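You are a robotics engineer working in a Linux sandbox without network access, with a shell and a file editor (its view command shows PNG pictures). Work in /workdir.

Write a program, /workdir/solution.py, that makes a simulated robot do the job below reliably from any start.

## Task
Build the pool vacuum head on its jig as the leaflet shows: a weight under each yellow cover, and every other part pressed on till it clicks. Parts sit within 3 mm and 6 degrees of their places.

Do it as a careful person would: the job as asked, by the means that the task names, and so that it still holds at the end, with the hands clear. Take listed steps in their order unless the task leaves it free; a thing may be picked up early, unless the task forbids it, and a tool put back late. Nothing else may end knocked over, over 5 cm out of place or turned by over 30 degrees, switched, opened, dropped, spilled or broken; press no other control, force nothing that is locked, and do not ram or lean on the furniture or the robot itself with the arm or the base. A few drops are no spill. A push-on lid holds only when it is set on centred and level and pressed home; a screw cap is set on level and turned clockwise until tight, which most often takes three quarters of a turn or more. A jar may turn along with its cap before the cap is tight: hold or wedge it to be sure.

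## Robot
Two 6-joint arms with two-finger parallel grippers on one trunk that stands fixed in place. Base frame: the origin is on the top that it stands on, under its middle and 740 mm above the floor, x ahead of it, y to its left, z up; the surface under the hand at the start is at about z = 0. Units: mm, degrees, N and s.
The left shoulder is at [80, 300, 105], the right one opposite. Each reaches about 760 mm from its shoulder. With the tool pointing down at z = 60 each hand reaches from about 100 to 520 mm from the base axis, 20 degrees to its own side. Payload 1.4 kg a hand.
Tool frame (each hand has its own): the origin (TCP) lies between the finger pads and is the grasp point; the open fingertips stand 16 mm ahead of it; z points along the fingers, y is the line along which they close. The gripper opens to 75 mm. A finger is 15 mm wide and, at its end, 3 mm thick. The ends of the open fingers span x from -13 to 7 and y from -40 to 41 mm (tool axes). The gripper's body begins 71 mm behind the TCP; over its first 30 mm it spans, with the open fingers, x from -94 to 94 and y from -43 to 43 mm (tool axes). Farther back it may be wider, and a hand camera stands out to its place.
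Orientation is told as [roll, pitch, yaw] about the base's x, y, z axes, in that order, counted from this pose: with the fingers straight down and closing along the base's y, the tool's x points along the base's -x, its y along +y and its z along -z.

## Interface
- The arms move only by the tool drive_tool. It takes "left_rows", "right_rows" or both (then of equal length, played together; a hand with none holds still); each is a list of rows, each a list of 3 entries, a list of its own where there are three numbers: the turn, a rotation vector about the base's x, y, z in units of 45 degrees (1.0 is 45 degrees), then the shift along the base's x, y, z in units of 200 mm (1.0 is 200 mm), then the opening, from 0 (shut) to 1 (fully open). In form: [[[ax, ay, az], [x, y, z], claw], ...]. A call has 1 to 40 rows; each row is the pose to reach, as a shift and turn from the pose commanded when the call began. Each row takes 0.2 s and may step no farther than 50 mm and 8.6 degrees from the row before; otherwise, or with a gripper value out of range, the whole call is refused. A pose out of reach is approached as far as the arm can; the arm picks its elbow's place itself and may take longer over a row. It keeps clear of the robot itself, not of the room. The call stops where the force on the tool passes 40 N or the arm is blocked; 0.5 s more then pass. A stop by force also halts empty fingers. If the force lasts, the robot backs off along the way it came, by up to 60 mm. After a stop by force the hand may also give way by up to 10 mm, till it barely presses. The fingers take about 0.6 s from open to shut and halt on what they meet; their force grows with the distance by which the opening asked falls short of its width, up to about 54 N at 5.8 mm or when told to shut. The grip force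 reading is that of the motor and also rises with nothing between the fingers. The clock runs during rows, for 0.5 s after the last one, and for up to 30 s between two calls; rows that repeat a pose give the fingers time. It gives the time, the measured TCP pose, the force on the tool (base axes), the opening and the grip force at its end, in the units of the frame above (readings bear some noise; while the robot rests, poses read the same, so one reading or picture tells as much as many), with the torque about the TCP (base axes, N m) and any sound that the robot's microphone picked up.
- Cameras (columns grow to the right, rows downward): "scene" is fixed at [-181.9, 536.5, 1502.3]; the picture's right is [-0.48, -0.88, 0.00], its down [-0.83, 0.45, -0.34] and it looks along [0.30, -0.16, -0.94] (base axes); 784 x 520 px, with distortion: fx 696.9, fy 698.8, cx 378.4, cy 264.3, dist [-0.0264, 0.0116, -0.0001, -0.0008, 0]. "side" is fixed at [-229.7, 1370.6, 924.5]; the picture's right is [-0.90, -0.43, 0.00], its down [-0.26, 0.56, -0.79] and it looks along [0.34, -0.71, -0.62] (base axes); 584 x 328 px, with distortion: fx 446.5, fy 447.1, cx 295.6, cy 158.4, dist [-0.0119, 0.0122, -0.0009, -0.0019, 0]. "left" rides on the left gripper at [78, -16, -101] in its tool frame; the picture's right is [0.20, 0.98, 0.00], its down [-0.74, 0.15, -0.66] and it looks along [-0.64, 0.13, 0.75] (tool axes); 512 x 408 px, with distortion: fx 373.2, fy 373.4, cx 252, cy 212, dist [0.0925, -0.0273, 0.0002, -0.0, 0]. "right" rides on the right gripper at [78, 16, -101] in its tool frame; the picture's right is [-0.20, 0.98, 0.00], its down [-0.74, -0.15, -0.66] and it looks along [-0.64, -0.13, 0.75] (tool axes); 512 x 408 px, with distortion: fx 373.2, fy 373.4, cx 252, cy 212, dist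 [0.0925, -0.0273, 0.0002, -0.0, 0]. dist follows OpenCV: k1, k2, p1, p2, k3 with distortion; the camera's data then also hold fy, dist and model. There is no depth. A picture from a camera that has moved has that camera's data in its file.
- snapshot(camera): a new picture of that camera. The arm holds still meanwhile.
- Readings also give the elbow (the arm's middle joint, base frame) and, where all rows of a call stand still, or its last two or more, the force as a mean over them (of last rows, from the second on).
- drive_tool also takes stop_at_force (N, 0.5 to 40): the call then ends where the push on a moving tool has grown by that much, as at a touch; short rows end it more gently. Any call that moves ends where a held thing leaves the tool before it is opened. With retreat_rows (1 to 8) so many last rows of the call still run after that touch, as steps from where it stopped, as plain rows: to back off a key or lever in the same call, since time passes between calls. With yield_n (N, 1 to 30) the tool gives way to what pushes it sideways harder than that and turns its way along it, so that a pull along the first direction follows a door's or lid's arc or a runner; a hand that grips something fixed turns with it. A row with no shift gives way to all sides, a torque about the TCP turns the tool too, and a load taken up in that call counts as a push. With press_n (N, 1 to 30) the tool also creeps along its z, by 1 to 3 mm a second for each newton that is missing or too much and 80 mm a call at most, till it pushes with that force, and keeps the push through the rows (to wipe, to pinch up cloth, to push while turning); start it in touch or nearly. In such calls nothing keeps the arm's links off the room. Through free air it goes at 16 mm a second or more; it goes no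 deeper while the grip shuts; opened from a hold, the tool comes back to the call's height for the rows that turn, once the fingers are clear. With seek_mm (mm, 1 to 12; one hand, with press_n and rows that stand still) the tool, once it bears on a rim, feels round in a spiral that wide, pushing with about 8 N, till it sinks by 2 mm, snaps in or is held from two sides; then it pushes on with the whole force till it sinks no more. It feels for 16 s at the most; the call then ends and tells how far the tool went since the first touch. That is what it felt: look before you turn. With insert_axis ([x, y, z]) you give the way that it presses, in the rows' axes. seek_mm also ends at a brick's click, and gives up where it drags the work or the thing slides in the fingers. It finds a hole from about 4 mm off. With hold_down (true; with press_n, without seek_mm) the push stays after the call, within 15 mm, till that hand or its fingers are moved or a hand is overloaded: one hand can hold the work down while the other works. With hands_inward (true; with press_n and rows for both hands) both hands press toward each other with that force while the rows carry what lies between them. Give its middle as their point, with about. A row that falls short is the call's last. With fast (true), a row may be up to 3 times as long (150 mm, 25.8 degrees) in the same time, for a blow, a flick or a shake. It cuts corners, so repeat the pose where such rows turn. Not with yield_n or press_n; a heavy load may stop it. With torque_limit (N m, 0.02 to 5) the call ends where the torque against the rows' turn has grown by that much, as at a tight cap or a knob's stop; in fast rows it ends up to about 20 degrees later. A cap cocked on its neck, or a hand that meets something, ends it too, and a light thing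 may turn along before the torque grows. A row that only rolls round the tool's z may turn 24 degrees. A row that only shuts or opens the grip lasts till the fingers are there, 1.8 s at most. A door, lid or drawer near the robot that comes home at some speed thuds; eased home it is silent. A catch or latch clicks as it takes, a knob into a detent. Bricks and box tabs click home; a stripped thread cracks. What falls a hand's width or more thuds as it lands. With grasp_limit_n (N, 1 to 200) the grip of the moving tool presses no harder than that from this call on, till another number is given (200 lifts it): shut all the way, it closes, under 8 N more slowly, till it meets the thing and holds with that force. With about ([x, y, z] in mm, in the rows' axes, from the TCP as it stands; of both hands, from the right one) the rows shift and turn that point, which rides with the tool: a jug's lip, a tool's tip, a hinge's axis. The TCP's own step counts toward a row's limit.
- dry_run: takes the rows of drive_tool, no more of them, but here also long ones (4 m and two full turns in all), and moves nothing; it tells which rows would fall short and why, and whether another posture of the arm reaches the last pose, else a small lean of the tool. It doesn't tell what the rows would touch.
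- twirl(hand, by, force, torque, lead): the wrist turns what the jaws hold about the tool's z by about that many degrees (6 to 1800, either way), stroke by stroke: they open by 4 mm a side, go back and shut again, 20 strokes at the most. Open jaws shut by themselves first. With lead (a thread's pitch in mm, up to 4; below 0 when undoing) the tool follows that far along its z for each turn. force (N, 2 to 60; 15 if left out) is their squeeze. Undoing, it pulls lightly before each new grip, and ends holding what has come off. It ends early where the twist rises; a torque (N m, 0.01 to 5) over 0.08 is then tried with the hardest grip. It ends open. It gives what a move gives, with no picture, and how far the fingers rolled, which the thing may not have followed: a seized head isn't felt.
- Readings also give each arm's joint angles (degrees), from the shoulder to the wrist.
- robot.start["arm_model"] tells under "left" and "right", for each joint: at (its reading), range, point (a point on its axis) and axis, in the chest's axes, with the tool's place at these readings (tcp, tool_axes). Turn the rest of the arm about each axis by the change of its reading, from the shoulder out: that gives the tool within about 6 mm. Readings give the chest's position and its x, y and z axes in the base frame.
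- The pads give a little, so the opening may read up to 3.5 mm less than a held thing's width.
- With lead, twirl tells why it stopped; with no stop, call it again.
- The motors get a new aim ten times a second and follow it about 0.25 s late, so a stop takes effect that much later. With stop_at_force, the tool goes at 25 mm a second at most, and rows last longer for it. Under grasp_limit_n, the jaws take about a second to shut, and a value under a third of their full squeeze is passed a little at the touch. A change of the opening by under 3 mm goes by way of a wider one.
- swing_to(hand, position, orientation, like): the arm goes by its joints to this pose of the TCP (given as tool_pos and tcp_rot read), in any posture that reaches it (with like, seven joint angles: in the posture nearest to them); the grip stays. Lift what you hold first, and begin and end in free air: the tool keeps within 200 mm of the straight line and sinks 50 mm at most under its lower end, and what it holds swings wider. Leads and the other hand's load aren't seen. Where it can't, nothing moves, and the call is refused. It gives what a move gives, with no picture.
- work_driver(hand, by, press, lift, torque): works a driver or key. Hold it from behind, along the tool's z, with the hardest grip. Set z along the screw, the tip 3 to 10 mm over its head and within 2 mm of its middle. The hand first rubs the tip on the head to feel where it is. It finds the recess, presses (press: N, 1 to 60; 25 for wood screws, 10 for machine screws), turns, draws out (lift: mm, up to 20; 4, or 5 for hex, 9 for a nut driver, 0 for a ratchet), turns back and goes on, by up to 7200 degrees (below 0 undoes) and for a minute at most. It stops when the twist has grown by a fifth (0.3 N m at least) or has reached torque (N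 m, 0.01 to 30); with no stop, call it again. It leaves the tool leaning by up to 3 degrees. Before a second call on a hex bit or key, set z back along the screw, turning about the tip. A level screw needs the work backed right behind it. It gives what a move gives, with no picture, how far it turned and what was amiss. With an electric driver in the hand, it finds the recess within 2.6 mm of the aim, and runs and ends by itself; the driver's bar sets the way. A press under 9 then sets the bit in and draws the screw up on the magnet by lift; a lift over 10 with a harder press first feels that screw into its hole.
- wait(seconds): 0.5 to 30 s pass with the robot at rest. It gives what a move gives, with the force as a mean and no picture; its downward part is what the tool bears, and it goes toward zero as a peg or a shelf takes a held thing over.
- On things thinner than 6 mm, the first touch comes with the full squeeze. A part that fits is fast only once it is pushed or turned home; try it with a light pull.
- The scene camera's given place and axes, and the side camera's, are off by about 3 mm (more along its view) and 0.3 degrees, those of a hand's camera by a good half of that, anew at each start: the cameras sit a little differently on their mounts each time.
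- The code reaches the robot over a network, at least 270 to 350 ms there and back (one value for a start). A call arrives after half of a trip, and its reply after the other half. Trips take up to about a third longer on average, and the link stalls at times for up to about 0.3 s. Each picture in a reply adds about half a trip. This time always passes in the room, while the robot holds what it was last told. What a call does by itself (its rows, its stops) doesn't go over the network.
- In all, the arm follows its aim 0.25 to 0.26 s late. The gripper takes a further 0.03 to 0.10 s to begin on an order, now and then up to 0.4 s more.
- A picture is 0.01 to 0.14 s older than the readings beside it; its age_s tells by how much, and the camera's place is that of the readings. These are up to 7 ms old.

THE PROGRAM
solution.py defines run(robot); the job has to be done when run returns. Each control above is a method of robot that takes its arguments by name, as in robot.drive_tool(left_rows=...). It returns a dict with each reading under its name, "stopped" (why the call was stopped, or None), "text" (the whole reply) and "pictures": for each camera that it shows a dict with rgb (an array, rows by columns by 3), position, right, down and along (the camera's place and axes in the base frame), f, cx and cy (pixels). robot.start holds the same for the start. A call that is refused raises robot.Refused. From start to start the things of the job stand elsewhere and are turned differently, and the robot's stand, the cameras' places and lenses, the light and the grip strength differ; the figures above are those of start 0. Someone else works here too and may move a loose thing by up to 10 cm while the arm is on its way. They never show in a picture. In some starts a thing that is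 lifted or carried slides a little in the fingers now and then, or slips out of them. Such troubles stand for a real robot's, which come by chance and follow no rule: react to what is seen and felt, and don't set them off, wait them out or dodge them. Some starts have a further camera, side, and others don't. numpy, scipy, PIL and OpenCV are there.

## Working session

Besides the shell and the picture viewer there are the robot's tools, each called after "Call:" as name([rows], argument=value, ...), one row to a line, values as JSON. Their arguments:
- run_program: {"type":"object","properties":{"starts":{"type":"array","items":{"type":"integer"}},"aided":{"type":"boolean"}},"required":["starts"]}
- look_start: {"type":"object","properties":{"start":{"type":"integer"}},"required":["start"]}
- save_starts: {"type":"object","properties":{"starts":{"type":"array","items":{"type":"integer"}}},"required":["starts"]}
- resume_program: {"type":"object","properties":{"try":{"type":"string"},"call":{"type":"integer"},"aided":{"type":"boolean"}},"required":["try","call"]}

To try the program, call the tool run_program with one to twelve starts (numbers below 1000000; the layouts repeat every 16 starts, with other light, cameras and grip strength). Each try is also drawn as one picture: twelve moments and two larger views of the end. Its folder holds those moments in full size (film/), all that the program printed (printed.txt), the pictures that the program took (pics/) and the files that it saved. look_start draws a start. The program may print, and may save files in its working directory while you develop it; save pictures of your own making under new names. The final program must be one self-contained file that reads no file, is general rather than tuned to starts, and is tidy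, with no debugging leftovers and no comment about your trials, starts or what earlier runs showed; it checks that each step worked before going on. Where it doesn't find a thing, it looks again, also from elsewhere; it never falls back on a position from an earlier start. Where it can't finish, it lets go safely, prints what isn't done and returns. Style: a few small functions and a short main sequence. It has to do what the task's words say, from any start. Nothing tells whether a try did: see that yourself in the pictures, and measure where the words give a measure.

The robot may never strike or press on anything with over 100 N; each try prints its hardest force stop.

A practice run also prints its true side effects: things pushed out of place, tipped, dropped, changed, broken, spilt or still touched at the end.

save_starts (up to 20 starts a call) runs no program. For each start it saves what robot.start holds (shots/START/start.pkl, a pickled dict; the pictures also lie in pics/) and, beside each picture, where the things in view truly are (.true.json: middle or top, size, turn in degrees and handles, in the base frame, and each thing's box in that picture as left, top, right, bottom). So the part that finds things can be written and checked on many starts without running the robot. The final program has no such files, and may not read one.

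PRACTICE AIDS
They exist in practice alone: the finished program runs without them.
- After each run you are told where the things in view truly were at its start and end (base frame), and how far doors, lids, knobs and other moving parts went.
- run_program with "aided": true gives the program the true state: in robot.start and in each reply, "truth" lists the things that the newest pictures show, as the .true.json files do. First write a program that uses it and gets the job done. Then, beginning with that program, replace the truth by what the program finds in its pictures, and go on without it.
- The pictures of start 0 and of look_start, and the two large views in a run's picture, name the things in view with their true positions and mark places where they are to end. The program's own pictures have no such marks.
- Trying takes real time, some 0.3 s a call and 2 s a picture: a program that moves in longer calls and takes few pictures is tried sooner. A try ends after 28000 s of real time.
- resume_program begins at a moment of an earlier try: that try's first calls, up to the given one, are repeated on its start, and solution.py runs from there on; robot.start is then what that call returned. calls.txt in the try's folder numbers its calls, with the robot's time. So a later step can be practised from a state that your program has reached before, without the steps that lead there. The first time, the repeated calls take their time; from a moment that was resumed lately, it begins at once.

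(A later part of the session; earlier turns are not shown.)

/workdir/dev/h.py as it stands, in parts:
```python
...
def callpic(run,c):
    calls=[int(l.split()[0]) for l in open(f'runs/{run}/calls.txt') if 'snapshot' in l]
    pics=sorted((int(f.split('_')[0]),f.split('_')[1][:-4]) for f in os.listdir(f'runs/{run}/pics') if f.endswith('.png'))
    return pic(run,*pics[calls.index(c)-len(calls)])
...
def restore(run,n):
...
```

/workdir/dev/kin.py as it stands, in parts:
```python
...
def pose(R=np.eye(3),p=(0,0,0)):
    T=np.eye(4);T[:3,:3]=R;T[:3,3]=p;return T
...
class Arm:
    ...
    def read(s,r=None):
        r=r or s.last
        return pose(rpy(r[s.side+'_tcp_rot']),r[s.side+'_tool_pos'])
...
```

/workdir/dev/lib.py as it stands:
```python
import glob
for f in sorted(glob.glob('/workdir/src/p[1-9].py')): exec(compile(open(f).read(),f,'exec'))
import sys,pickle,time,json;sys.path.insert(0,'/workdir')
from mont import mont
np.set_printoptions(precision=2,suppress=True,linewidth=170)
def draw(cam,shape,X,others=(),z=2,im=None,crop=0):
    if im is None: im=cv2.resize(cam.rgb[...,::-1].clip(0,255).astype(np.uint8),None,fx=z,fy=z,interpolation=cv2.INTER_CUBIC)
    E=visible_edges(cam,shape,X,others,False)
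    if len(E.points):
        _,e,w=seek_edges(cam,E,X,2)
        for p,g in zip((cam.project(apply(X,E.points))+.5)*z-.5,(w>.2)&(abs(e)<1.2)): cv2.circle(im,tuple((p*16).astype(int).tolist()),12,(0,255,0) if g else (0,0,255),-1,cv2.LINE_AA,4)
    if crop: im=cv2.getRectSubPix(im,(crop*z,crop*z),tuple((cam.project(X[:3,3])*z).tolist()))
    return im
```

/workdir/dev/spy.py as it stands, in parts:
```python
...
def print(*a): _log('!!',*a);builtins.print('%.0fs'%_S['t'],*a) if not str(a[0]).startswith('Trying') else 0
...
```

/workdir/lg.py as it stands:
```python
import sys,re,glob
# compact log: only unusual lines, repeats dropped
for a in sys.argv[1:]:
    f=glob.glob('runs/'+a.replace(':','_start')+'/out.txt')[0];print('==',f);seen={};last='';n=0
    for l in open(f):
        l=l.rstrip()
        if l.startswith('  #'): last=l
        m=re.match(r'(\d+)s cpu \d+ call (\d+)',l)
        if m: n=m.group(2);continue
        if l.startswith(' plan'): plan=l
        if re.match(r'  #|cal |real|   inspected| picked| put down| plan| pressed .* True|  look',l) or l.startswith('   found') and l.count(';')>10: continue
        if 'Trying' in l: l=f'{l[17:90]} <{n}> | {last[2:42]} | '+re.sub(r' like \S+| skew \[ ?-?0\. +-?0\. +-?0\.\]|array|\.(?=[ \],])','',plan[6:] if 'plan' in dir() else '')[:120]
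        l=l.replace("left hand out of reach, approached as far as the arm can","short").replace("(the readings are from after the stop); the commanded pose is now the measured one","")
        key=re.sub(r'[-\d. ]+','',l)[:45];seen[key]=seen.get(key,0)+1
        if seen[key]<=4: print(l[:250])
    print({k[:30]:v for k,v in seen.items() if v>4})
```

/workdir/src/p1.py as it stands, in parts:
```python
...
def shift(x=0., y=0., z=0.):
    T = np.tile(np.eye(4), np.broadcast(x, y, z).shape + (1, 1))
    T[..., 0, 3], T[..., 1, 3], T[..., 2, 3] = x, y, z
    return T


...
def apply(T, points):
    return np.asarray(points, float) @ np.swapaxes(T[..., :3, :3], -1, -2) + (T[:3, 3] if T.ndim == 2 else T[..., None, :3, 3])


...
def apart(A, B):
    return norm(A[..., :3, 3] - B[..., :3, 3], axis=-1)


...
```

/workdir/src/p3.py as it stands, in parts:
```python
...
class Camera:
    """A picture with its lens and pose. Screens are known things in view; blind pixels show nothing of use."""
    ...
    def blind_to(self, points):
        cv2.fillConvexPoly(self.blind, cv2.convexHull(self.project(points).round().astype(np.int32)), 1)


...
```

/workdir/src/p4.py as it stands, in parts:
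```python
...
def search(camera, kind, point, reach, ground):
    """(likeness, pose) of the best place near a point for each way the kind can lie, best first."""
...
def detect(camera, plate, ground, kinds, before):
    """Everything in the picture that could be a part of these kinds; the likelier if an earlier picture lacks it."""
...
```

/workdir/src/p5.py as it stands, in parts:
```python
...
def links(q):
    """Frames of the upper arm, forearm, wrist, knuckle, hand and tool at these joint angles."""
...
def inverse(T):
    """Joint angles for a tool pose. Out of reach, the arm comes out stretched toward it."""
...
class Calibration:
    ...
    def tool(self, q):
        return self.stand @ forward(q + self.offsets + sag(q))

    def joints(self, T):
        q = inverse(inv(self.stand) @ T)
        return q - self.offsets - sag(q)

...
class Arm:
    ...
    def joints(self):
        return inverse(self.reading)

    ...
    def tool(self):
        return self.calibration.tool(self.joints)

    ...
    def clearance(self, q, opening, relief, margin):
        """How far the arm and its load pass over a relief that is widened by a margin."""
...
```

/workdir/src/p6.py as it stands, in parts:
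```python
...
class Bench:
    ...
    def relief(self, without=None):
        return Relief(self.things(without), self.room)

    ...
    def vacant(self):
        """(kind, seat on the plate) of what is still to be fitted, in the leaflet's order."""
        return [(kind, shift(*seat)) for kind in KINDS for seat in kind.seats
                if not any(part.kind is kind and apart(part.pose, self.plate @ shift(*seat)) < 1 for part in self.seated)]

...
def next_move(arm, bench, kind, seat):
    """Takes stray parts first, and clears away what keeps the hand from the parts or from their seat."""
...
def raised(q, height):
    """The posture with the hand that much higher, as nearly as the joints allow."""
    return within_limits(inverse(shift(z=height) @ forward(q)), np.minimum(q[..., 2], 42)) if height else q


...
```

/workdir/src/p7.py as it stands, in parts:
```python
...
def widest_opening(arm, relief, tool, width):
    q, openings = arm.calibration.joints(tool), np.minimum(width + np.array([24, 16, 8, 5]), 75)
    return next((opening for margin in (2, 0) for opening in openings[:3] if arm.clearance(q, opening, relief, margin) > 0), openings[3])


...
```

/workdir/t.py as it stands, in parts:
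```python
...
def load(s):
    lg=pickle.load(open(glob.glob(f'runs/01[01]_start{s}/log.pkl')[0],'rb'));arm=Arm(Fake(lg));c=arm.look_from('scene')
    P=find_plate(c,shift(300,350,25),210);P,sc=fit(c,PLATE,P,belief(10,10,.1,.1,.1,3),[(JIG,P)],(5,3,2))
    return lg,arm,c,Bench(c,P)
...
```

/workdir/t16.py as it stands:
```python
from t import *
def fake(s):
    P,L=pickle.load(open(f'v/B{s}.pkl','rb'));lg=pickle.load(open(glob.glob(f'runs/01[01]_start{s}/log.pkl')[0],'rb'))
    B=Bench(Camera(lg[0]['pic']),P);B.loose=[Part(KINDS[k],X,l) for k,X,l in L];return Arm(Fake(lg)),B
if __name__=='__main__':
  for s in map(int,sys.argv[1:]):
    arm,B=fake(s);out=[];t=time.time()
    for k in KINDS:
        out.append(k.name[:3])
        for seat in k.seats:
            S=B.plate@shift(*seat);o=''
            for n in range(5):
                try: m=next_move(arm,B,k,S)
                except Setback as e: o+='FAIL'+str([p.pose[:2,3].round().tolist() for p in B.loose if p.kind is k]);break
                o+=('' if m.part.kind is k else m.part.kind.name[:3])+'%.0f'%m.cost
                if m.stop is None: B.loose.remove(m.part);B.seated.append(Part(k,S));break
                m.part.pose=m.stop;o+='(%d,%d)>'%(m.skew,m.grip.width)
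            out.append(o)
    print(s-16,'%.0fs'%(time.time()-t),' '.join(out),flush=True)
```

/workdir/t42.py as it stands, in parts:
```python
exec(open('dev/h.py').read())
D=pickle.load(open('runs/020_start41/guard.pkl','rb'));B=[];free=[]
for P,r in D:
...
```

```bash
cd /workdir; cp -r src src_bak4; cat dev/h.py; cat dev/spy.py; cat t45.py; python lg.py 023:51 | head -80
```

```text
exec(open('/workdir/dev/lib.py').read())
from PIL import Image
def pic(run,n,name='left'):
    d=json.load(open(f'/workdir/runs/{run}/pics/{n:03d}_{name}.json'));d['rgb']=np.array(Image.open(f'/workdir/runs/{run}/pics/{n:03d}_{name}.png').convert('RGB'));return d
import os
def callpic(run,c):
    calls=[int(l.split()[0]) for l in open(f'runs/{run}/calls.txt') if 'snapshot' in l]
    pics=sorted((int(f.split('_')[0]),f.split('_')[1][:-4]) for f in os.listdir(f'runs/{run}/pics') if f.endswith('.png'))
    return pic(run,*pics[calls.index(c)-len(calls)])
def cam_at(run,n,pose,tool,gap):
    c=Camera(callpic(run,n));c.pose=pose;c.screens=[(fingers(round(gap)),tool)];c.blind[360:]=1;return c
def hviews(run):
    X,cams=pickle.load(open(f'runs/{run}/handle.pkl','rb'));return X,[cam_at(run,n,p,t,g) for p,t,g,n in cams]
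def shape_of(n):
    v=globals().get(n);return v.shape if isinstance(v,Kind) else v
def logged(run,n):
    pose,tool,gap,keep=pickle.load(open(f'runs/{run}/f{n:04d}.pkl','rb'))
    return cam_at(run,n,pose,tool,gap),tool,[(shape_of(a),X0,X,[(shape_of(s),Y) for s,Y in o if s]) for a,X0,X,o in keep]
import glob
def dump_at(run,n):
    f=[x for x in sorted(glob.glob(f'runs/{run}/b*.pkl')) if int(x[-8:-4])>=n]
    return pickle.load(open(f[0],'rb'))
def restore(run,n):
    d=dump_at(run,n);b=Bench.__new__(Bench);b.plate=d['plate'];b.leaflet=(LEAFLET,d['leaflet'])
    b.fixtures=[(PLATE,b.plate),(JIG,b.plate),(RACK,d['boards'][0]),(NEST,d['boards'][1])]
    b.ground=Relief(b.fixtures);b.room=Relief([b.leaflet,(WALL,b.plate),(ROBOT,ORIGIN)],b.ground)
    P=lambda L:[Part(KINDS[k],X,l,X,m) for k,X,l,m in L]
    b.loose,b.seated,b.ghosts,b.shunned,b.first_picture=P(d['loose']),P(d['seated']),[],d['shunned'],None
    a=Arm.__new__(Arm);a.calibration=Calibration();vars(a.calibration).update(d['cal']);a.reading=a.command=d['reading'];a.gap=d['gap'];a.opening=75
    a.held=d['held'] and P(d['held'])[0];a.lead=np.zeros(3);a.follow=lambda w:print('follow',*[q.round() for q in w])
    return a,b
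# development harness: logs every step, keeps the pictures and the winning fits
import traceback,builtins
_G=globals();_S=dict(fits=[],n=0,t=0,cam=None,truth=None)
def _log(*a): builtins.print(*a,file=_S['f'],flush=True)
def print(*a): _log('!!',*a);builtins.print('%.0fs'%_S['t'],*a) if not str(a[0]).startswith('Trying') else 0
def _wrap(name,after=None,before=None):
    f=_G[name]
    def g(*a,**k):
        if before: before(*a,**k)
        _S['fits']=[] if name in('measure','sight_held','seen_seated') else _S['fits'];r=None
        try: r=f(*a,**k);return r
        finally:
            if after: after(r,*a,**k)
    _G[name]=g
_fit=fit
def fit(camera,shape,X,prior,others=(),*a,**k):
    r=_fit(camera,shape,X,prior,others,*a,**k);_S['fits'].append((camera,shape,X,r[0],r[1],others))
    if shape is PLATE and _S.get('cal'): _S['calfits'].append('%.2f'%r[1])
    return r
def _name(sh): return next((k for k,v in _G.items() if v is sh or getattr(v,'shape',0) is sh and isinstance(v,Kind)),None)
def _shown(tag,arm):
    im=None;o=[];keep=[]
    for sh in dict.fromkeys(f[1] for f in _S['fits']):
        F=[f for f in _S['fits'] if f[1] is sh];c,_,X0,X,sc,others=max(F,key=lambda f:f[4])
        if tag in('seat','held') and sh is not PLATE:
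            c,_,X0,X,sc,others=min(F,key=lambda f:abs(f[3]-arm.tool@arm.held.pose).sum());o+=['(%.2f %.2f)'%(F[0][4],max(f[4] for f in F[1:]))]
        im=draw(c,sh,X,others,im=im,z=1);keep.append((_name(sh),F[0][2],X,[(_name(s),Y) for s,Y in others]))
        o+=['%.2f/%d'%(sc,len(F)),(X-F[0][2])[:3,3].round(1),twist(X@inv(F[0][2]))[3:].round(1)]
    if im is not None: cv2.imwrite('f%04d_%s.jpg'%(_S['n'],tag),im);pickle.dump((c.pose,arm.tool,arm.gap,keep),open('f%04d.pkl'%_S['n'],'wb'))
    _log('  #%d'%_S['n'],tag,*o)
_wrap('measure',lambda r,arm,b,p,*a:_shown('m_'+p.kind.name[:3],arm))
_wrap('sight_held',lambda r,arm,b,c:_shown('held',arm) if not b.on_plate(Part(arm.held.kind,arm.tool@arm.held.pose)) else 0)
_wrap('sight_seat',lambda r,arm,b:_shown('seat',arm))
_wrap('seen_seated',lambda r,arm,b,p,s:(_shown('check',arm),r or _log('   not seated',p.kind.name,s[:3,3].round())))
_wrap('calibrate',lambda r,arm,b:(_S.update(cal=0),_log('cal',*_S['calfits'],twist(inv(BASE)@arm.calibration.stand@BASE),arm.calibration.offsets)),lambda *a:_S.update(cal=1,calfits=[]))
_wrap('survey',lambda r,arm,b:_log('%.0fs cpu %.0f call %d survey'%(_S['t'],time.process_time(),_S['n']),[b.missing(k) for k in KINDS],'seated',len(b.seated)))
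def _mv(m): return None if m is None else '%s at %s like %.2f cost %.0f w %d skew %s q %s stop %s'%(m.part.kind.name,m.part.pose[:3,3].round(),m.part.likeness,m.cost,m.grip.width,m.skew.round(),inverse(m.tool).round(),None if m.stop is None else (m.stop[:3,3].round(),m.stop[2,:3].round(1)))
def _dump(arm,b):
    P=lambda L:[(KINDS.index(p.kind),p.pose,p.likeness,p.measured) for p in L]
    pickle.dump(dict(plate=b.plate,boards=[X for _,X in b.fixtures[2:]],leaflet=b.leaflet[1],loose=P(b.loose),seated=P(b.seated),shunned=b.shunned,cal=vars(arm.calibration),reading=arm.reading,gap=arm.gap,
        held=arm.held and P([arm.held])),open('b%04d.pkl'%_S['n'],'wb'))
_wrap('recover',None,_dump);_wrap('next_move',None,lambda arm,b,*a:_dump(arm,b))
_wrap('inspect',lambda r,arm,b,p:r is not False and _log('   inspected',p.kind.name,p.pose[:3,3].round(),'q',arm.joints.round()))
_ts=Bench.take_stock
def _t(self,*a):
    old=self.loose[:];_ts(self,*a);new=[p for p in self.loose if p not in old]
    if new: _log('   found',*['%s %s %.2f;'%(p.kind.name[:3],p.pose[:3,3].round().astype(int),p.likeness) for p in new])
Bench.take_stock=_t
_wrap('next_move',lambda r,*a:_log(' plan',_mv(r)))
_wrap('pick',lambda r,arm,*a:_log(' picked',_mv(r),'gap',arm.gap))
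_wrap('press_home',lambda r,arm,g:_log(' pressed',arm.held and arm.held.kind.name,r,(arm.tool-g)[:3,3].round(1),'lead',arm.lead.round(1),'lags',*_S['lags']),lambda *a:_S.update(lags=[]))
_wrap('put_down',lambda r,arm,*a:_log(' put down lags',*_S['lags']),lambda *a:_S.update(lags=[]))
_wrap('review',None,lambda arm,b:arm.catches!=sum(p.kind.clicks for p in b.seated) and _log('   REVIEW',arm.catches,len(b.seated)))
_wrap('wiggle',lambda *a:_S['lags'].append('W'))
_move=Arm.move;_S['lags']=[]
def _m(self,*a,**k):
    c=self.clicked;r=_move(self,*a,**k);_S['lags'].append('%.1f'%-r[2]+('*' if self.clicked and not c else ''));return r
Arm.move=_m
_look=Arm.look
def _l(self):
    n,b=_S['n'],self.reading;c=_look(self)
    if _S['n']>n+1: _log('  look x%d moved %.1f %.1f'%(_S['n']-n,apart(b,self.reading),angle(b,self.reading)))
    return c
Arm.look=_l
class _Robot:
    def __init__(s,r): s.r=r;s.start=r.start;s.Refused=r.Refused
    def drive_tool(s,**k):
        _S['n']+=1;r=s.r.drive_tool(**k);_S['t']=r['time'];_S['last']=r
        x={a:v for a,v in r.items() if not a.startswith(('left_','right_','chest','left joints','right joints','stopped in','stops so far')) and a not in('text','time','truth','pictures') and v and v!='snap'}
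        F=norm(r['left_ft_force'])
        if x or F>25: _log('  call',_S['n'],x,'F',r['left_ft_force'],'at',r['left_tool_pos'])
        return r
    def snapshot(s,**k):
        _S['n']+=1;r=s.r.snapshot(**k)
        if r.get('heard'): _log('  snapshot',_S['n'],'heard',r['heard'])
        return r
_run=run
def run(robot):
    _S['f']=open('out.txt','w');t0=time.time()
    try: _run(_Robot(robot))
    except Exception: _log(traceback.format_exc());raise
    finally: _log('real',time.strftime('%H:%M:%S',time.gmtime(t0)),time.strftime('%H:%M:%S'))
exec(open('dev/h.py').read())
for run,n in (('019_start38',637),('019_start38',639),('019_start41',int(sorted(glob.glob('runs/019_start41/b*'))[-8][-8:-4])),('019_start33',int(sorted(glob.glob('runs/019_start33/b*'))[-8][-8:-4])),('019_start47',23)):
    a,b=restore(run,n);b.shunned=[];k,s=b.vacant()[0];t=time.process_time()
    m=next_move(a,b,k,b.plate@s);q=a.calibration.joints(m.tool);print(m.part.kind.name,m.part.pose[:3,3].round(),round(m.cost),q.round(),m.width,m.skew.round(),round(time.process_time()-t,1))
== runs/023_start51/out.txt
   found whe [551 761  15] 0.94;
no free way. <19> | #21 m_whe 0.73/4 [-0.7 -2.2 -1.6] [-1.6  | wheel at [534 563  13] cost 45 w 38 q [-36  58  43  59  68  -0] stop (([ 65, 575,  19]), ([0, 0, 1]))
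   found whe [543 778  15] 0.94;
no free way. <24> | #21 m_whe 0.73/4 [-0.7 -2.2 -1.6] [-1.6  | wheel at [534 563  13] cost 57 w 38 q [-36  58  43  59  68  -0] stop (([ 65, 575,  19]), ([0, 0, 1]))
   found whe [538 784  15] 0.94;
   found whe [522 809  15] 0.92;
  call 291 {} F [-5.2, -0.6, 27.0] at [256.2, 476.2, 44.1]
  call 292 {} F [-4.1, -2.3, 28.9] at [255.9, 475.9, 43.2]
 pressed cover False [ 1.5 -1.6 -3.1] lead [-0.   0.6 -0.8] lags -0.0 -0.1 -0.9 -0.1 -0.3 0.4 1.4 2.5 3.7 W 4.8 5.3 5.3 6.4 6.7 7.3
no free way. <575> | #578 m_whe 0.73/4 [-4.7  1.5 -2.4] [-2.3 | wheel at [534 563  13] cost 69 w 38 q [-37  59  42  60  65  -4] stop (([290,  36,  19]), ([0, 0, 1]))
no free way. <581> | #578 m_whe 0.73/4 [-4.7  1.5 -2.4] [-2.3 | wheel at [534 563  13] cost 81 w 38 q [-36  58  43  59  68  -0] stop (([290,  36,  19]), ([0, 0, 1]))
no free way. <590> | #578 m_whe 0.73/4 [-4.7  1.5 -2.4] [-2.3 | wheel at [534 563  13] cost 113 w 38 skew [-9  4 16] q [-36  57  44  59  76  24] stop (([290,  36,  19]), ([0, 0, 1]))
no free way. <596> | #578 m_whe 0.73/4 [-4.7  1.5 -2.4] [-2.3 | wheel at [534 563  13] cost 126 w 38 skew [-9  4 16] q [-36  57  44  59  76  24] stop (([290,  36,  19]), ([0, 0, 1]))
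no way to take a wheel to its seat. <708> | #696 held (0.76 0.76) 0.76/2 [-0.1  0.7  | wheel at [443 942  12] cost inf w 14 q [-46  83  17  78 152  -6] stop None
no way to take a wheel to its seat. <711> | #696 held (0.76 0.76) 0.76/2 [-0.1  0.7  | wheel at [443 942  12] cost inf w 14 q [-46  83  17  78 152  -6] stop None
no way to take a wheel to its seat. <714> | #696 held (0.76 0.76) 0.76/2 [-0.1  0.7  | wheel at [443 942  12] cost inf w 14 q [-46  83  17  78 152  -6] stop None
no way to take a wheel to its seat. <717> | #696 held (0.76 0.76) 0.76/2 [-0.1  0.7  | wheel at [443 942  12] cost inf w 14 q [-46  83  17  78 152  -6] stop None
!! Not fitted: 1 x wheel, 1 x hose cuff, 1 x handle
{'foundwhe[];': 10, 'nofreeway<>|#m_whe/[][|wheelat': 8, 'nowaytotakeawheeltoitsseat<>|#': 19}
```

```bash
cd /workdir; head -40 runs/023_start51/out.txt | cut -c1-260; grep -n "found whe\|survey" runs/023_start51/out.txt | cut -c1-120 | head -70
cat > t50.py <<'E'
exec(open('dev/h.py').read())
for n in (19,24,575):
    a,b=restore('023_start51',n)
    print(n,a.joints.round(),a.tool[:3,3].round(),[(p.kind.name[:3],p.pose[:3,3].round().astype(int).tolist(),p.measured) for p in b.loose if apart(p.pose,shift(534,563,0))<300])
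    print('leaflet',b.leaflet[1][:3,3].round(),'plate',b.plate[:3,3].round())
E
python t50.py
```

```text
   found wei [240  30   7] 0.88; cov [430 100   9] 0.86; cov [536  47   9] 0.83; wei [154  63   7] 0.82; wei [206 -73   7] 0.81; wei [347  99   7] 0.79; cov [415 -71   9] 0.77; cov [419 230   9] 0.74; whe [110 512  19] 0.70; whe [563 743  15] 0.69; whe [419 33
cal 0.75 0.72 0.74 0.79 0.81 0.76 [-5.31 -0.44  0.25 -0.21 -0.19 -0.18] [ 0.   -0.49 -0.08 -3.12  2.28  1.56]
   found whe [551 761  15] 0.94;
  #19 m_han 0.62/12 [-8.2  3.7  0.4] [-1.4  0.1  3. ]
   inspected handle [506. 700.  15.] q [-47.  25.  87.  31.  74. 104.]
82s cpu 48 call 19 survey [0, 0, 0, 0, 0] seated 0
 plan wheel at [535. 565.  15.] like 0.67 cost 44 w 38 skew [ 0. -0.  0.] q [-36.  58.  42.  59.  67. -10.] stop (array([ 65., 575.,  19.]), array([0., 0., 1.]))
  #21 m_whe 0.73/4 [-0.7 -2.2 -1.6] [-1.6  0.1 13.5]
   inspected wheel [534. 563.  13.] q [-36.  12. 104.  28.  74. 103.]
 plan wheel at [534. 563.  13.] like 0.67 cost 45 w 38 skew [ 0. -0.  0.] q [-36.  58.  43.  59.  68.  -0.] stop (array([ 65., 575.,  19.]), array([0., 0., 1.]))
 picked None gap 74.9
!! Trying again: no free way.
   found whe [543 778  15] 0.94;
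128s cpu 82 call 24 survey [0, 0, 0, 0, 0] seated 0
 plan wheel at [534. 563.  13.] like 0.67 cost 57 w 38 skew [ 0. -0.  0.] q [-36.  58.  43.  59.  68.  -0.] stop (array([ 65., 575.,  19.]), array([0., 0., 1.]))
 picked None gap 46.2
!! Trying again: no free way.
   found whe [538 784  15] 0.94;
151s cpu 102 call 27 survey [0, 0, 0, 0, 0] seated 0
 plan weight at [347.  99.   7.] like 0.79 cost 1 w 28 skew [ 0. -0.  0.] q [36. 30. 90. 60. 90. -8.] stop None
  #30 m_wei 0.92/4 [ 2.6 -2.4 -0.9] [ 0.4 -0.4 -5.9]
  #34 m_wei 0.72/5 [-0.2 -1.   0.9] [1.7 1.2 0.2]
 picked weight at [349.  95.   7.] like 0.79 cost 1 w 28 skew [ 0. -0.  0.] q [ 37.  31.  90.  60.  91. -13.] stop None gap 27.5
  #41 seat (0.80 0.86) 0.80/2 [-0.7  0.3 -0. ] [-0.1  0.2  0.2] 0.80/1 [ 0.4  0.3 -0.1] [-0.2 -0.2  0. ]
  #44 seat (0.68 0.76) 0.68/2 [ 0.   0.1 -0. ] [-0.1  0.1 -0. ] 0.75/1 [0.4 0.1 0. ] [-0.1 -0.2  0.1]
 pressed weight True [-0.5 -0.  -0.9] lead [-1.5  0.2  0. ] lags -0.3 -0.6 0.1 0.3 0.4 0.6 0.4 1.4 2.6 W
  #58 check 0.91/1 [0.  0.4 0.3] [ 0.5  1.6 -0.2] 0.76/1 [ 0.9 -0.3  0. ] [-0.2 -0.3 -0.1]
   found whe [522 809  15] 0.92;
236s cpu 134 call 60 survey [0, 0, 0, 0, 0] seated 1
 plan weight at [240.  30.   7.] like 0.88 cost 2 w 28 skew [-0. -0.  0.] q [ 64.  18. 107.  54.  90. -70.] stop None
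  #63 m_wei 0.91/4 [ 0.7 -2.5 -0.2] [  -1.1   -1.7 -173.4]
  #67 m_wei 0.90/5 [ 0.3 -0.5  0.1] [ 0.2  0.1 -0.1]
 picked weight at [241.  27.   7.] like 0.88 cost 2 w 28 skew [-0. -0.  0.] q [ 63.  19. 106.  54.  89. -64.] stop None gap 27.3
  #73 seat (0.75 0.77) 0.75/2 [-0.1  0.5  0.1] [ 0.   0.1 -0. ] 0.73/1 [ 0.6  0.9 -0. ] [-0.2 -0.3 -0. ]
  #76 seat (0.73 0.73) 0.73/2 [-0.1  0.1  0.2] [ 0.1 -0.   0.1] 0.68/1 [ 0.7 -0.1 -0.2] [-0.2 -0.3 -0.4]
 pressed weight True [ 0.5 -0.1 -1.3] lead [-0.6  0.2  0.3] lags -0.7 -0.1 0.1 0.6 0.1 -0.3 0.2 0.7 1.2 2.7 W
  #91 check 0.82/1 [-0.3 -0.7  1.4] [-0.5  2.3  0.4] 0.70/1 [ 0.6  0.2 -0.1] [-0.2 -0.2 -0.1]
   found whe [508 836  15] 0.95;
326s cpu 166 call 93 survey [0, 0, 0, 0, 0] seated 2
 plan weight at [206. -73.   7.] like 0.81 cost 2 w 28 skew [-0. -0.  0.] q [ 73.  39.  76.  65.  90. -40.] stop None
3:   found whe [551 761  15] 0.94;
6:82s cpu 48 call 19 survey [0, 0, 0, 0, 0] seated 0
13:   found whe [543 778  15] 0.94;
14:128s cpu 82 call 24 survey [0, 0, 0, 0, 0] seated 0
18:   found whe [538 784  15] 0.94;
19:151s cpu 102 call 27 survey [0, 0, 0, 0, 0] seated 0
28:   found whe [522 809  15] 0.92;
29:236s cpu 134 call 60 survey [0, 0, 0, 0, 0] seated 1
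38:   found whe [508 836  15] 0.95;
39:326s cpu 166 call 93 survey [0, 0, 0, 0, 0] seated 2
48:   found whe [492 863  15] 0.90;
49:414s cpu 199 call 127 survey [0, 0, 0, 0, 0] seated 3
58:   found whe [477 890  15] 0.88;
59:504s cpu 232 call 162 survey [0, 0, 0, 0, 0] seated 4
68:   found whe [463 915  15] 0.87;
69:591s cpu 264 call 198 survey [0, 0, 0, 0, 0] seated 5
77:   found whe [450 937  15] 0.87;
78:664s cpu 292 call 225 survey [0, 0, 0, 0, 0] seated 6
87:   found whe [447 941  15] 0.89;
88:750s cpu 324 call 257 survey [0, 0, 0, 0, 0] seated 7
103:865s cpu 359 call 310 survey [0, 0, 0, 0, 0] seated 8
111:945s cpu 383 call 352 survey [0, 0, 0, 0, 0] seated 9
119:1025s cpu 408 call 393 survey [0, 0, 0, 0, 0] seated 10
127:1107s cpu 433 call 436 survey [0, 0, 0, 0, 0] seated 11
135:1198s cpu 463 call 481 survey [0, 0, 0, 0, 0] seated 12
144:1291s cpu 492 call 526 survey [0, 0, 0, 0, 0] seated 13
153:1392s cpu 525 call 575 survey [0, 0, 0, 0, 0] seated 14
161:1466s cpu 684 call 581 survey [0, 0, 0, 0, 0] seated 14
165:1500s cpu 757 call 584 survey [0, 0, 0, 0, 0] seated 14
169:1533s cpu 830 call 587 survey [0, 0, 0, 0, 0] seated 14
173:1567s cpu 913 call 590 survey [0, 0, 0, 0, 0] seated 14
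177:1601s cpu 980 call 593 survey [0, 0, 0, 0, 0] seated 14
181:1635s cpu 1055 call 596 survey [0, 0, 0, 0, 0] seated 14
185:1669s cpu 1121 call 599 survey [0, 0, 0, 0, 0] seated 14
189:1703s cpu 1190 call 602 survey [0, 0, 0, 0, 0] seated 14
196:1792s cpu 1242 call 636 survey [0, 0, 0, 0, 0] seated 14
204:1865s cpu 1253 call 681 survey [0, 0, 0, 0, 0] seated 15
214:1968s cpu 1310 call 708 survey [0, 0, 0, 0, 0] seated 15
217:1989s cpu 1327 call 711 survey [0, 0, 0, 0, 0] seated 15
220:2009s cpu 1344 call 714 survey [0, 0, 0, 0, 0] seated 15
223:2030s cpu 1362 call 717 survey [0, 0, 0, 0, 0] seated 15
226:2052s cpu 1380 call 720 survey [0, 0, 0, 0, 0] seated 15
229:2073s cpu 1397 call 723 survey [0, 0, 0, 0, 0] seated 15
232:2096s cpu 1417 call 726 survey [0, 0, 0, 0, 0] seated 15
235:2121s cpu 1438 call 729 survey [0, 0, 0, 0, 0] seated 15
238:2145s cpu 1458 call 732 survey [0, 0, 0, 0, 0] seated 15
241:2170s cpu 1479 call 735 survey [0, 0, 0, 0, 0] seated 15
244:2196s cpu 1502 call 738 survey [0, 0, 0, 0, 0] seated 15
247:2222s cpu 1524 call 741 survey [0, 0, 0, 0, 0] seated 15
250:2245s cpu 1543 call 744 survey [0, 0, 0, 0, 0] seated 15
253:2267s cpu 1562 call 747 survey [0, 0, 0, 0, 0] seated 15
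256:2288s cpu 1579 call 750 survey [0, 0, 0, 0, 0] seated 15
259:2310s cpu 1597 call 753 survey [0, 0, 0, 0, 0] seated 15
262:2332s cpu 1616 call 756 survey [0, 0, 0, 0, 0] seated 15
265:2354s cpu 1634 call 759 survey [0, 0, 0, 0, 0] seated 15
268:2377s cpu 1653 call 762 survey [0, 0, 0, 0, 0] seated 15
19 [-47.  25.  87.  31.  74. 104.] [478. 635. 136.] [('whe', [419, 330, 19], False), ('whe', [535, 565, 15], False), ('hos', [425, 457, 34], False), ('whe', [353, 787, 19], False), ('han', [506, 700, 15], True), ('whe', [296, 574, 19], False), ('whe', [551, 761, 15], False)]
leaflet [492. 322.   0.] plate [272. 352.  25.]
24 [-140.    8.   78.   59.   90.    0.] [-262.  558.  224.] [('whe', [419, 330, 19], False), ('whe', [534, 563, 13], True), ('hos', [425, 457, 34], False), ('whe', [353, 787, 19], False), ('han', [506, 700, 15], True), ('whe', [296, 574, 19], False), ('whe', [543, 778, 15], False)]
leaflet [492. 322.   0.] plate [272. 352.  25.]
575 [-140.    9.   77.   60.   90.   -0.] [-263.  559.  225.] [('whe', [534, 563, 13], True), ('hos', [425, 457, 34], False), ('han', [506, 700, 15], True)]
leaflet [492. 322.   0.] plate [272. 352.  25.]
```

```bash
cd /workdir; ls runs/023_start51 | head -30; ls runs/023_start51/film; ls runs/023_start51/pics | head
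```

```text
b0019.pkl
b0021.pkl
b0024.pkl
b0027.pkl
b0060.pkl
b0093.pkl
b0127.pkl
b0162.pkl
b0198.pkl
b0225.pkl
b0257.pkl
b0310.pkl
b0352.pkl
b0393.pkl
b0436.pkl
b0481.pkl
b0526.pkl
b0575.pkl
b0578.pkl
b0581.pkl
b0584.pkl
b0587.pkl
b0590.pkl
b0593.pkl
b0596.pkl
b0599.pkl
b0602.pkl
b0636.pkl
b0681.pkl
b0683.pkl
00_0s.png
01_186s.png
02_476s.png
03_794s.png
04_1198s.png
05_1534s.png
06_1966s.png
07_2052s.png
08_2146s.png
09_2222s.png
10_2310s.png
11_2401s.png
000_left.json
000_left.png
000_right.json
000_right.png
000_scene.json
000_scene.png
000_side.json
000_side.png
004_scene.json
004_scene.png
```

View /workdir/runs/023_start51/pics/000_scene.png

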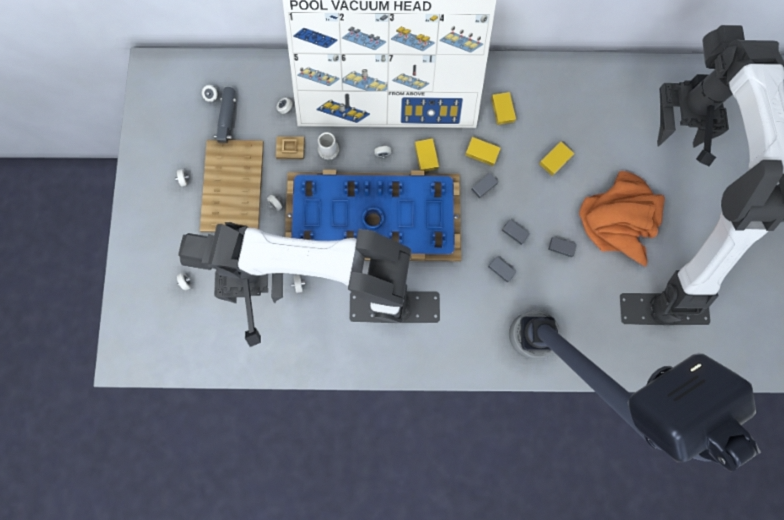

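```bash
cd /workdir; cat > t50.py <<'E'
exec(open('dev/h.py').read())
a,b=restore('023_start51',21)
k,s=b.vacant()[0];m=next_move(a,b,k,b.plate@s)
q=a.calibration.joints(m.tool);print(q.round(),m.tool[:3,3].round(),m.tool[:3,2].round(2),m.width)
rel=b.relief();o=widest_opening(a,b.relief(m.part),m.tool,m.width);print('open',o)
for h in (0,20,45,100,170):
    g=raised(raised(q,HOVER),h) if 1 else 0
    T=a.calibration.tool(g);print(h,g.round(),T[:3,3].round(),[a.clearance(g,o,rel,mg).round(1) for mg in (.5,22)])
g=raised(q,HOVER);tool=a.calibration.tool(g)
finger = FINGER_DOTS + np.multiply.outer(o, [[0, .5, 0]])
for name,dots,r,below in [('f',apply(tool,np.concatenate([finger, finger * [1, -1, 1]], -2)),2,.5),('h',apply(tool,HAND_DOTS),12,3)]+[('l',apply(fr,d),40,38) for fr,d in zip(links(g),LINK_DOTS)]:
    h=dots[:,2]-rel.at(dots,r+.5)-below;print(name,h.min().round(1),dots[h.argmin()].round())
E
python t50.py
```

```text
[-36.  60.  38.  64.  66.  -2.] [527. 565.  26.] [ 0.47 -0.11 -0.87] 38.0
open 46.0
0 [-36.  56.  38.  69.  66.  -2.] [515. 557.  66.] [np.float64(-17.8), np.float64(-56.6)]
20 [-36.  54.  38.  71.  66.  -2.] [510. 553.  83.] [np.float64(7.1), np.float64(-29.6)]
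45 [-36.  51.  38.  73.  66.  -2.] [502. 547. 103.] [np.float64(40.6), np.float64(3.8)]
100 [-36.  46.  38.  78.  66.  -2.] [484. 534. 142.] [np.float64(107.2), np.float64(73.4)]
170 [-36.  40.  38.  84.  66.  -2.] [460. 518. 184.] [np.float64(89.8), np.float64(34.0)]
f -17.8 [533. 532.  60.]
h 61.3 [522. 536. 139.]
l 104.9 [170. 380. 184.]
l 225.1 [371. 525. 304.]
l 170.8 [472. 599. 227.]
```

```bash
cd /workdir; head -3 runs/023_start44/out.txt | cut -c1-700; grep -n "han\|hos\|cuff" runs/023_start44/out.txt | cut -c1-200 | sed -n 2,30p; cat dev/guard.py; cat t31.py
```

```text
   found cov [490 -57   9] 0.85; cov [426 185   9] 0.81; wei [280  30   7] 0.79; cov [248 -60   9] 0.78; cov [410 -22   9] 0.78; wei [412  79   7] 0.76; wei [137  36   7] 0.75; han [435 454  68] 0.75; whe [553 710  19] 0.70; whe [525 641  19] 0.69; whe [441 349  19] 0.66; whe [231 707  28] 0.65; wei [277 103   7] 0.64; whe [479 815  19] 0.62; whe [277 584  19] 0.62; whe [350 567  19] 0.61; whe [151 596  19] 0.51;
cal 0.75 0.79 0.70 0.71 0.76 0.76 0.76 0.71 [22.49 -8.28 -2.32 -0.24 -1.28 -0.23] [0.   0.38 0.54 3.78 0.57 0.05]
  #26 m_han 0.35/12 [ 15.4 -33.1  -1.1] [  3.1  -2.4 -74.1]
3:  #26 m_han 0.35/12 [ 15.4 -33.1  -1.1] [  3.1  -2.4 -74.1]
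4:   inspected handle [437. 449.  68.] q [-23.  17.  68.  81.  90.  89.]
189:   found hos [285 536  36] 0.55;
190:  #842 m_hos 0.15/4 [-20.9  27.4 -13.4] [   5.6   -0.3 -178.3]
191:   inspected hose cuff [285. 536.  36.] q [-48.  13.  89.  73.  91. -11.]
193:!! Trying again: the hose cuff is not where it was seen.
194:   found hos [286 536  36] 0.55;
195:  #859 m_hos 0.14/4 [-13.1  26.5 -11.8] [  -1.5   -0.4 -174.3]
196:   inspected hose cuff [286. 536.  36.] q [-48.  13.  89.  73.  91. -11.]
198:!! Trying again: the hose cuff is not where it was seen.
199:   found hos [287 536  36] 0.56;
200:  #876 m_hos 0.18/4 [-0.5 -0.9  1. ] [-0.3  4.1  2.3]
201:   inspected hose cuff [287. 536.  36.] q [-48.  13.  89.  73.  91. -11.]
203:!! Trying again: the hose cuff is not where it was seen.
204:   found hos [288 536  36] 0.55;
205:  #893 m_hos 0.14/4 [-23.2  28.3 -12.7] [   0.6    0.5 -176.3]
206:   inspected hose cuff [288. 536.  36.] q [-48.  13.  89.  73.  91. -11.]
208:!! Trying again: the hose cuff is not where it was seen.
209:   found hos [283 536  36] 0.55;
210:  #910 m_hos 0.13/4 [ -6.7  23.8 -12.7] [  -0.7    0.4 -166.9]
211:   inspected hose cuff [283. 536.  36.] q [-48.  12.  90.  73.  91. -11.]
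213:!! Trying again: the hose cuff is not where it was seen.
214:   found hos [285 536  36] 0.55;
215:  #927 m_hos 0.13/4 [-20.2  27.4 -12.4] [   0.7    0.1 -175. ]
216:   inspected hose cuff [285. 536.  36.] q [-48.  13.  90.  73.  91. -11.]
218:!! Trying again: the hose cuff is not where it was seen.
219:   found hos [285 536  36] 0.55;
220:  #944 m_hos 0.14/4 [ -9.7  23.2 -11.7] [ -0.1  -0.2 -10.7]
221:   inspected hose cuff [285. 536.  36.] q [-48.  13.  89.  73.  91. -11.]
exec(open('/workdir/dev/lib.py').read())
def run(robot):
    arm=Arm(robot);rng=np.random.default_rng(0);out=[]
    while len(out)<260:
        az=rng.uniform(-75,60);r=rng.uniform(120,190);spin=rng.uniform(-100,100);pitch=rng.uniform(-25,15);roll=rng.uniform(-10,10)
        T=BASE@turn(z=az)@shift(r,0,-105)@turn(y=pitch)@turn(x=roll)@turn(z=spin)@DOWN
        # come in from 80 mm farther out at a fixed height
        z=rng.uniform(18,110);P=np.array([shift(*(turn(z=az)[:3,0]*d+[0,0,z]))@T for d in np.arange(76,-41,-3)])
        q=inverse(P);ok=leeway(q)>1;n=np.argmin(np.r_[ok,False])
        if n<25: continue
        P=P[:n];rows=[[(s[:3]/45).tolist(),(s[3:]/200).tolist(),.6] for s in arm.steps_to(P)]
        try: rep=robot.dry_run(left_rows=rows)
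        except robot.Refused as e: print(e);continue
        out.append((P,{k:v for k,v in rep.items() if k!='pictures'}))
        if len(out)<3: print(rep['text'][:600])
    pickle.dump(out,open('guard.pkl','wb'))
from t16 import *
def true_bench(s,rng=None):
    arm,B=fake(s);T=json.load(open(f'shots/{s-16}/pics/000_scene.true.json'));T=T if isinstance(T,list) else T['things']
    C=np.array([t['centre'][:2] for t in T if 'wheel' in t['name'] or 'weight' in t['name']],float);pairs=[]
    for p in B.loose:
        d=norm(C-p.pose[:2,3],axis=1)
        if d.min()<32 and p.kind in KINDS[:3]: pairs.append((p.pose[:2,3],C[d.argmin()]))
    a,b=map(np.array,zip(*pairs));z=lambda v:(v-v.mean(0))@[1,1j];th=np.degrees(np.angle((z(b)*z(a).conj()).sum()))
    M=shift(*a.mean(0))@turn(z=-th)@shift(*-b.mean(0))
    e=Calibration.USUAL.copy()
    if rng: e+=rng.normal(size=17)*Calibration.SPREAD*np.r_[.3,.3,.5,.5,.5,0,np.ones(11)]
    arm.calibration=Calibration(e);arm.calibration.stand=M@arm.calibration.stand
    return arm,B
def dry(arm,B):
    out=[]
    for k in KINDS:
        out.append(k.name[:3])
        for seat in k.seats:
            S=B.plate@shift(*seat);o=''
            for n in range(6*bool(B.parts(k))):
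                m=next_move(arm,B,k,S)
                if m.cost==np.inf: o+='FAIL'+str([p.pose[:2,3].round().tolist() for p in B.loose if p.kind is k]);break
                o+=('' if m.part.kind is k else m.part.kind.name[:3])+'%.0f'%m.cost;j3=arm.calibration.joints(m.tool)[2]
                if j3<42: o+='[J%d]'%j3
                if (m.tool@MOUNT)[2,2]>-.53:
                    try: q=viewpoint(arm,B,m.part.pose[:3,3],150+1.7*m.part.kind.shape.radius);el=np.degrees(np.arcsin(-(forward(q)@MOUNT)[2,2]));o+='<e%d,J%d>'%(el,q[2]) if el<45 or q[2]<45 else ''
                    except Setback: o+='NOVIEW'
                if m.stop is None: B.loose.remove(m.part);B.seated.append(Part(k,S));break
                m.part.pose=m.stop;o+='(%d%s,%d)>'%(m.skew[2],'L'*bool(m.skew[0]),m.grip.width)
            out.append(o)
    return ' '.join(out)
if __name__=='__main__':
  for s in map(int,sys.argv[1:]):
    t=time.time();o=dry(*true_bench(s%100,np.random.default_rng(s) if s>100 else None));print(s%100-16,'%.0fs'%(time.time()-t),o,flush=True)
```

```bash
cd /workdir; cat > t51.py <<'E'
exec(open('dev/h.py').read())
def first(run):
    calls=[int(l.split()[0]) for l in open(f'runs/{run}/calls.txt') if 'snapshot' in l]
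    a,b=restore(run,0);c=Camera(callpic(run,calls[0]))
    for _, body, _ in ROBOT.solids: c.blind_to(np.concatenate(body.points + box(8, 8, (0,))[:, None]))
    c.blind_to(apply(b.leaflet[1], np.r_[LEAFLET.points, box((0, 180), 424, (0,))]));c.blind_to(box((-300, -55), (-300, 1000), (0,)))
    F=sorted(detect(c,b.plate,b.ground,[CUFF,HANDLE],c),key=lambda p:-p.likeness)
    print(run,*['%s%s %s %.2f;'%(p.kind.name[:3],'' if p.pose[2,2]>.9 else '~',p.pose[:2,3].round().astype(int),p.likeness) for k in (CUFF,HANDLE) for p in [p for p in F if p.kind is k][:4]])
    return c
for r in sorted(os.listdir('runs')):
    if r[:3] in('018','019','023'): first(r)
E
python t51.py
```

```text
018_start42 hos [425 450] 0.64; hos~ [ -8 304] 0.38; hos~ [324 579] 0.32; hos~ [381 358] 0.29; han [125 124] 0.50; han [124 124] 0.48; han~ [360 508] 0.47; han~ [360 506] 0.47;
018_start43 hos [417 366] 0.57; hos~ [-29 338] 0.40; hos~ [434 436] 0.39; hos~ [239 573] 0.25; han [ -3 290] 0.54; han~ [582  62] 0.54; han~ [393 433] 0.53; han~ [393 432] 0.52;
019_start33 hos [453 410] 0.58; hos~ [461 490] 0.32; hos [525 639] 0.26; hos [406 796] 0.25; han [521 620] 0.68; han~ [730 674] 0.47; han [451 399] 0.44; han [459 110] 0.41;
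019_start34 hos [410 459] 0.65; hos~ [-18 318] 0.36; hos~ [390 380] 0.26; hos~ [391 381] 0.24; han~ [481 656] 0.60; han~ [481 657] 0.60; han~ [474 646] 0.58; han~ [625  49] 0.50;
019_start37 hos [467 372] 0.61; hos [135 612] 0.27; hos~ [274 585] 0.26; hos~ [365 582] 0.25; han [535 746] 0.73; han [469 372] 0.69; han [536 754] 0.54; han [619  58] 0.49;
019_start38 hos [469 484] 0.64; hos~ [-18 382] 0.39; hos~ [445 534] 0.28; hos~ [429 414] 0.27; han [409 809] 0.70; han [408 810] 0.70; han [ -5 331] 0.50; han [141 117] 0.41;
019_start41 hos [428 435] 0.55; hos~ [392 184] 0.30; hos [193 583] 0.25; hos~ [255 568] 0.24; han [492 699] 0.70; han [493 698] 0.69; han [-22 444] 0.49; han [453 410] 0.47;
019_start47 hos [477 416] 0.66; hos~ [ 11 399] 0.39; hos [323 769] 0.26; hos~ [448 480] 0.22; han [206 704] 0.72; han [208 704] 0.71; han [211 710] 0.69; han [113 350] 0.51;
023_start44 hos [436 456] 0.63; hos [175 581] 0.26; hos~ [489 792] 0.25; hos~ [395 352] 0.22; han [435 454] 0.75; han [318 766] 0.71; han [182 574] 0.48; han [415  91] 0.43;
023_start45 hos [406 335] 0.68; hos~ [-32 449] 0.41; hos~ [320 581] 0.24; hos~ [381 162] 0.23; han [457 745] 0.77; han [462 751] 0.69; han~ [661  44] 0.50; han [ 42 403] 0.47;
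023_start46 hos [582 639] 0.66; hos~ [-43 336] 0.29; hos~ [403 479] 0.29; hos~ [403 477] 0.25; han [396 295] 0.70; han [ -4 337] 0.51; han [ -4 336] 0.51; han [109  38] 0.44;
023_start48 hos [429 455] 0.64; hos~ [-32 354] 0.35; hos~ [388 304] 0.31; hos [367 754] 0.31; han [470 760] 0.73; han [474 763] 0.68; han~ [  5 347] 0.50; han [116 -10] 0.47;
023_start51 hos [425 457] 0.66; hos~ [-15 379] 0.39; hos~ [ 20 421] 0.38; hos~ [358 579] 0.27; han~ [514 696] 0.61; han~ [510 698] 0.59; han~ [509 697] 0.58; han [ -6 329] 0.50;
023_start52 hos [424 406] 0.63; hos~ [405 484] 0.26; hos~ [385 374] 0.23; hos [191 790] 0.22; han [189 773] 0.72; han [189 774] 0.71; han [ -4 325] 0.49; han [121 171] 0.45;
```

```bash
cd /workdir; for r in runs/01[5-9]* runs/023*; do [ -f $r/out.txt ] && echo $r $(grep -A1 "m_han" $r/out.txt | grep -o "m_han [0-9.]*/[0-9]*\|inspected handle \[[^]]*\]" | tr -d ' ' | sed 's/m_han//;s/inspectedhandle//' | head -8); done; cat > t52.py <<'E'
exec(open('dev/h.py').read())
D=pickle.load(open('runs/020_start41/guard.pkl','rb'))
from collections import Counter
print(Counter(k for _,r in D for k in r))
for P,r in D[:6]: print(len(P),r['text'][:400].replace('\n',' | '))
E
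python t52.py
```

```text
runs/015_start33 0.72/12
runs/015_start34 0.66/12 0.61/12 0.71/12 0.59/12 0.60/12 0.58/12 0.53/1 0.87/12
runs/015_start36 0.81/12 0.70/12 0.66/1 0.71/12 0.72/12 0.74/1
runs/015_start37 0.74/12 0.90/12 0.79/1 0.84/12
runs/015_start38 0.82/12
runs/015_start41 0.75/12
runs/017_start33
runs/017_start34 0.64/12 [479.659.14.]
runs/017_start37 0.75/12 [533.745.63.]
runs/017_start38 0.82/12 [409.810.67.]
runs/017_start41 0.83/12 [492.699.66.]
runs/017_start42 0.55/12 [356.511.39.] 0.71/5 0.89/12 [54.561.68.]
runs/017_start43 0.37/12 [393.433.15.] 0.40/12 [393.433.15.] 0.39/12 [358.337.50.] 0.00/12 [431.-110.15.]
runs/017_start47 0.77/12 [208.709.67.]
runs/018_start42 0.56/12 [356.511.40.] 0.70/5 0.86/12 [52.561.68.] 0.77/5 0.75/5
runs/018_start43 0.39/12 [393.432.14.] 0.40/17 0.55/17 0.36/12 [291.34.75.] 0.48/12 [270.9.11.]
runs/019_start33 0.77/12 [520.621.66.]
runs/019_start34 0.63/12 [479.659.14.] 0.53/17 0.78/12 [303.49.68.] 0.75/5 0.74/5
runs/019_start37 0.76/12 [535.745.63.] 0.93/5 0.73/12 [294.36.67.] 0.72/5 0.76/5 0.59/12
runs/019_start38 0.83/12 [410.809.66.]
runs/019_start41 0.82/12 [492.699.66.]
runs/019_start47 0.78/12 [208.709.67.] 0.76/5 0.70/12 [276.27.66.] 0.76/5 0.71/5
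runs/023_start44 0.35/12 [437.449.68.]
runs/023_start45 0.86/12 [459.748.66.] 0.88/5 0.74/12 [294.34.67.] 0.69/5 0.71/5
runs/023_start46 0.81/12 [399.292.67.] 0.80/12 [401.294.67.] 0.79/12 [404.294.67.] 0.83/5 0.75/12
runs/023_start48 0.84/12 [473.762.66.] 0.89/5 0.74/12 [289.35.68.] 0.77/5 0.77/5
runs/023_start51 0.62/12 [506.700.15.]
runs/023_start52 0.84/12 [189.774.67.] 0.67/5 0.72/12 [290.40.67.] 0.72/5 0.72/5
Counter({'stopped': 260, 'text': 260, 'left hand would fall short': 146, 'every row is in reach': 114})
39 left hand would fall short: row 29, 30, 31, 32, 33, 34, 35, 36, 37, 38, 39 (row 29: the arm would meet the robot's body; short by 6.0 mm and 0.0 degrees; no clear posture reaches the last pose from here)
39 every row is in reach
39 left hand would fall short: row 27, 28, 29, 30, 31, 32, 33, 34, 35, 36, 37, 38, 39 (row 27: the arm would meet the robot's body; short by 4.0 mm and 0.0 degrees; no clear posture reaches the last pose from here)
39 left hand would fall short: row 29, 30, 31, 32, 33, 34, 35, 36, 37, 38, 39 (row 29: the arm would meet the robot's body; short by 5.0 mm and 0.0 degrees; no clear posture reaches the last pose from here; it does with the tool turned by [18.0, 24.0, 2.0] degrees about the base axes)
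39 left hand would fall short: row 39 (row 39: the arm would meet the robot's body; short by 3.0 mm and 0.0 degrees; no clear posture reaches the last pose from here; it does with the tool turned by [-4.0, 14.0, 2.0] degrees about the base axes)
39 left hand would fall short: row 35, 36, 37, 38, 39 (row 35: the arm would meet the robot's body; short by 3.0 mm and 0.0 degrees; no clear posture reaches the last pose from here; it does with the tool turned by [-9.0, 12.0, 0.0] degrees about the base axes)
```

```bash
cd /workdir; cat > t52.py <<'E'
exec(open('dev/h.py').read())
D=pickle.load(open('runs/020_start41/guard.pkl','rb'))
bad=[];good=[];edge=[]
for P,r in D:
    t=r['text'];m=re.search(r'row (\d+): ([^;]*); short by ([\d.]+)',t)
    if m:
        n=int(m[1])-1
        if 'body' not in m[2]: print(m[2]);continue
        if n>0: edge.append(P[n-1]);good+=list(P[:n])
        bad.append(P[n])
    else: good+=list(P)
bad,good,edge=map(np.array,(bad,good,edge));print(len(bad),len(good))
pickle.dump((bad,good,edge),open('guard2.pkl','wb'))
im=np.full((900,1500,3),255,np.uint8)
for T in bad:
    q=inverse(T);z=T[2,3]
    c=apply(inv(T),[60,300,z+60]);col=(int(255*(z-18)/92),0,int(255-255*(z-18)/92))
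    cv2.circle(im,(int(450+c[0]*2.5),int(450+c[1]*2.5)),4,col,-1)
    cv2.circle(im,(int(1000+(norm(T[:2,3]-[60,300])-60)*4),int(800-z*6)),4,(0,0,0),-1)
cv2.circle(im,(450,450),3,(0,160,0),-1)
for p in HAND_DOTS: cv2.circle(im,(int(450+p[0]*2.5),int(450+p[1]*2.5)),2,(0,160,0),-1)
cv2.imwrite('v/a.png',cv2.resize(im,None,fx=.6,fy=.6,interpolation=cv2.INTER_AREA))
Q=inverse(bad);print(np.percentile(Q,[0,10,50,90,100],axis=0).round())
E
python t52.py
```

```text
146 8410
[[-83. -55. 131.  36.  74. -88.]
 [-50. -48. 135.  47.  81. -66.]
 [  0. -31. 143.  61.  92.  -6.]
 [ 60. -15. 153.  74. 100.  70.]
 [ 91.  -6. 160.  83. 111.  90.]]
```

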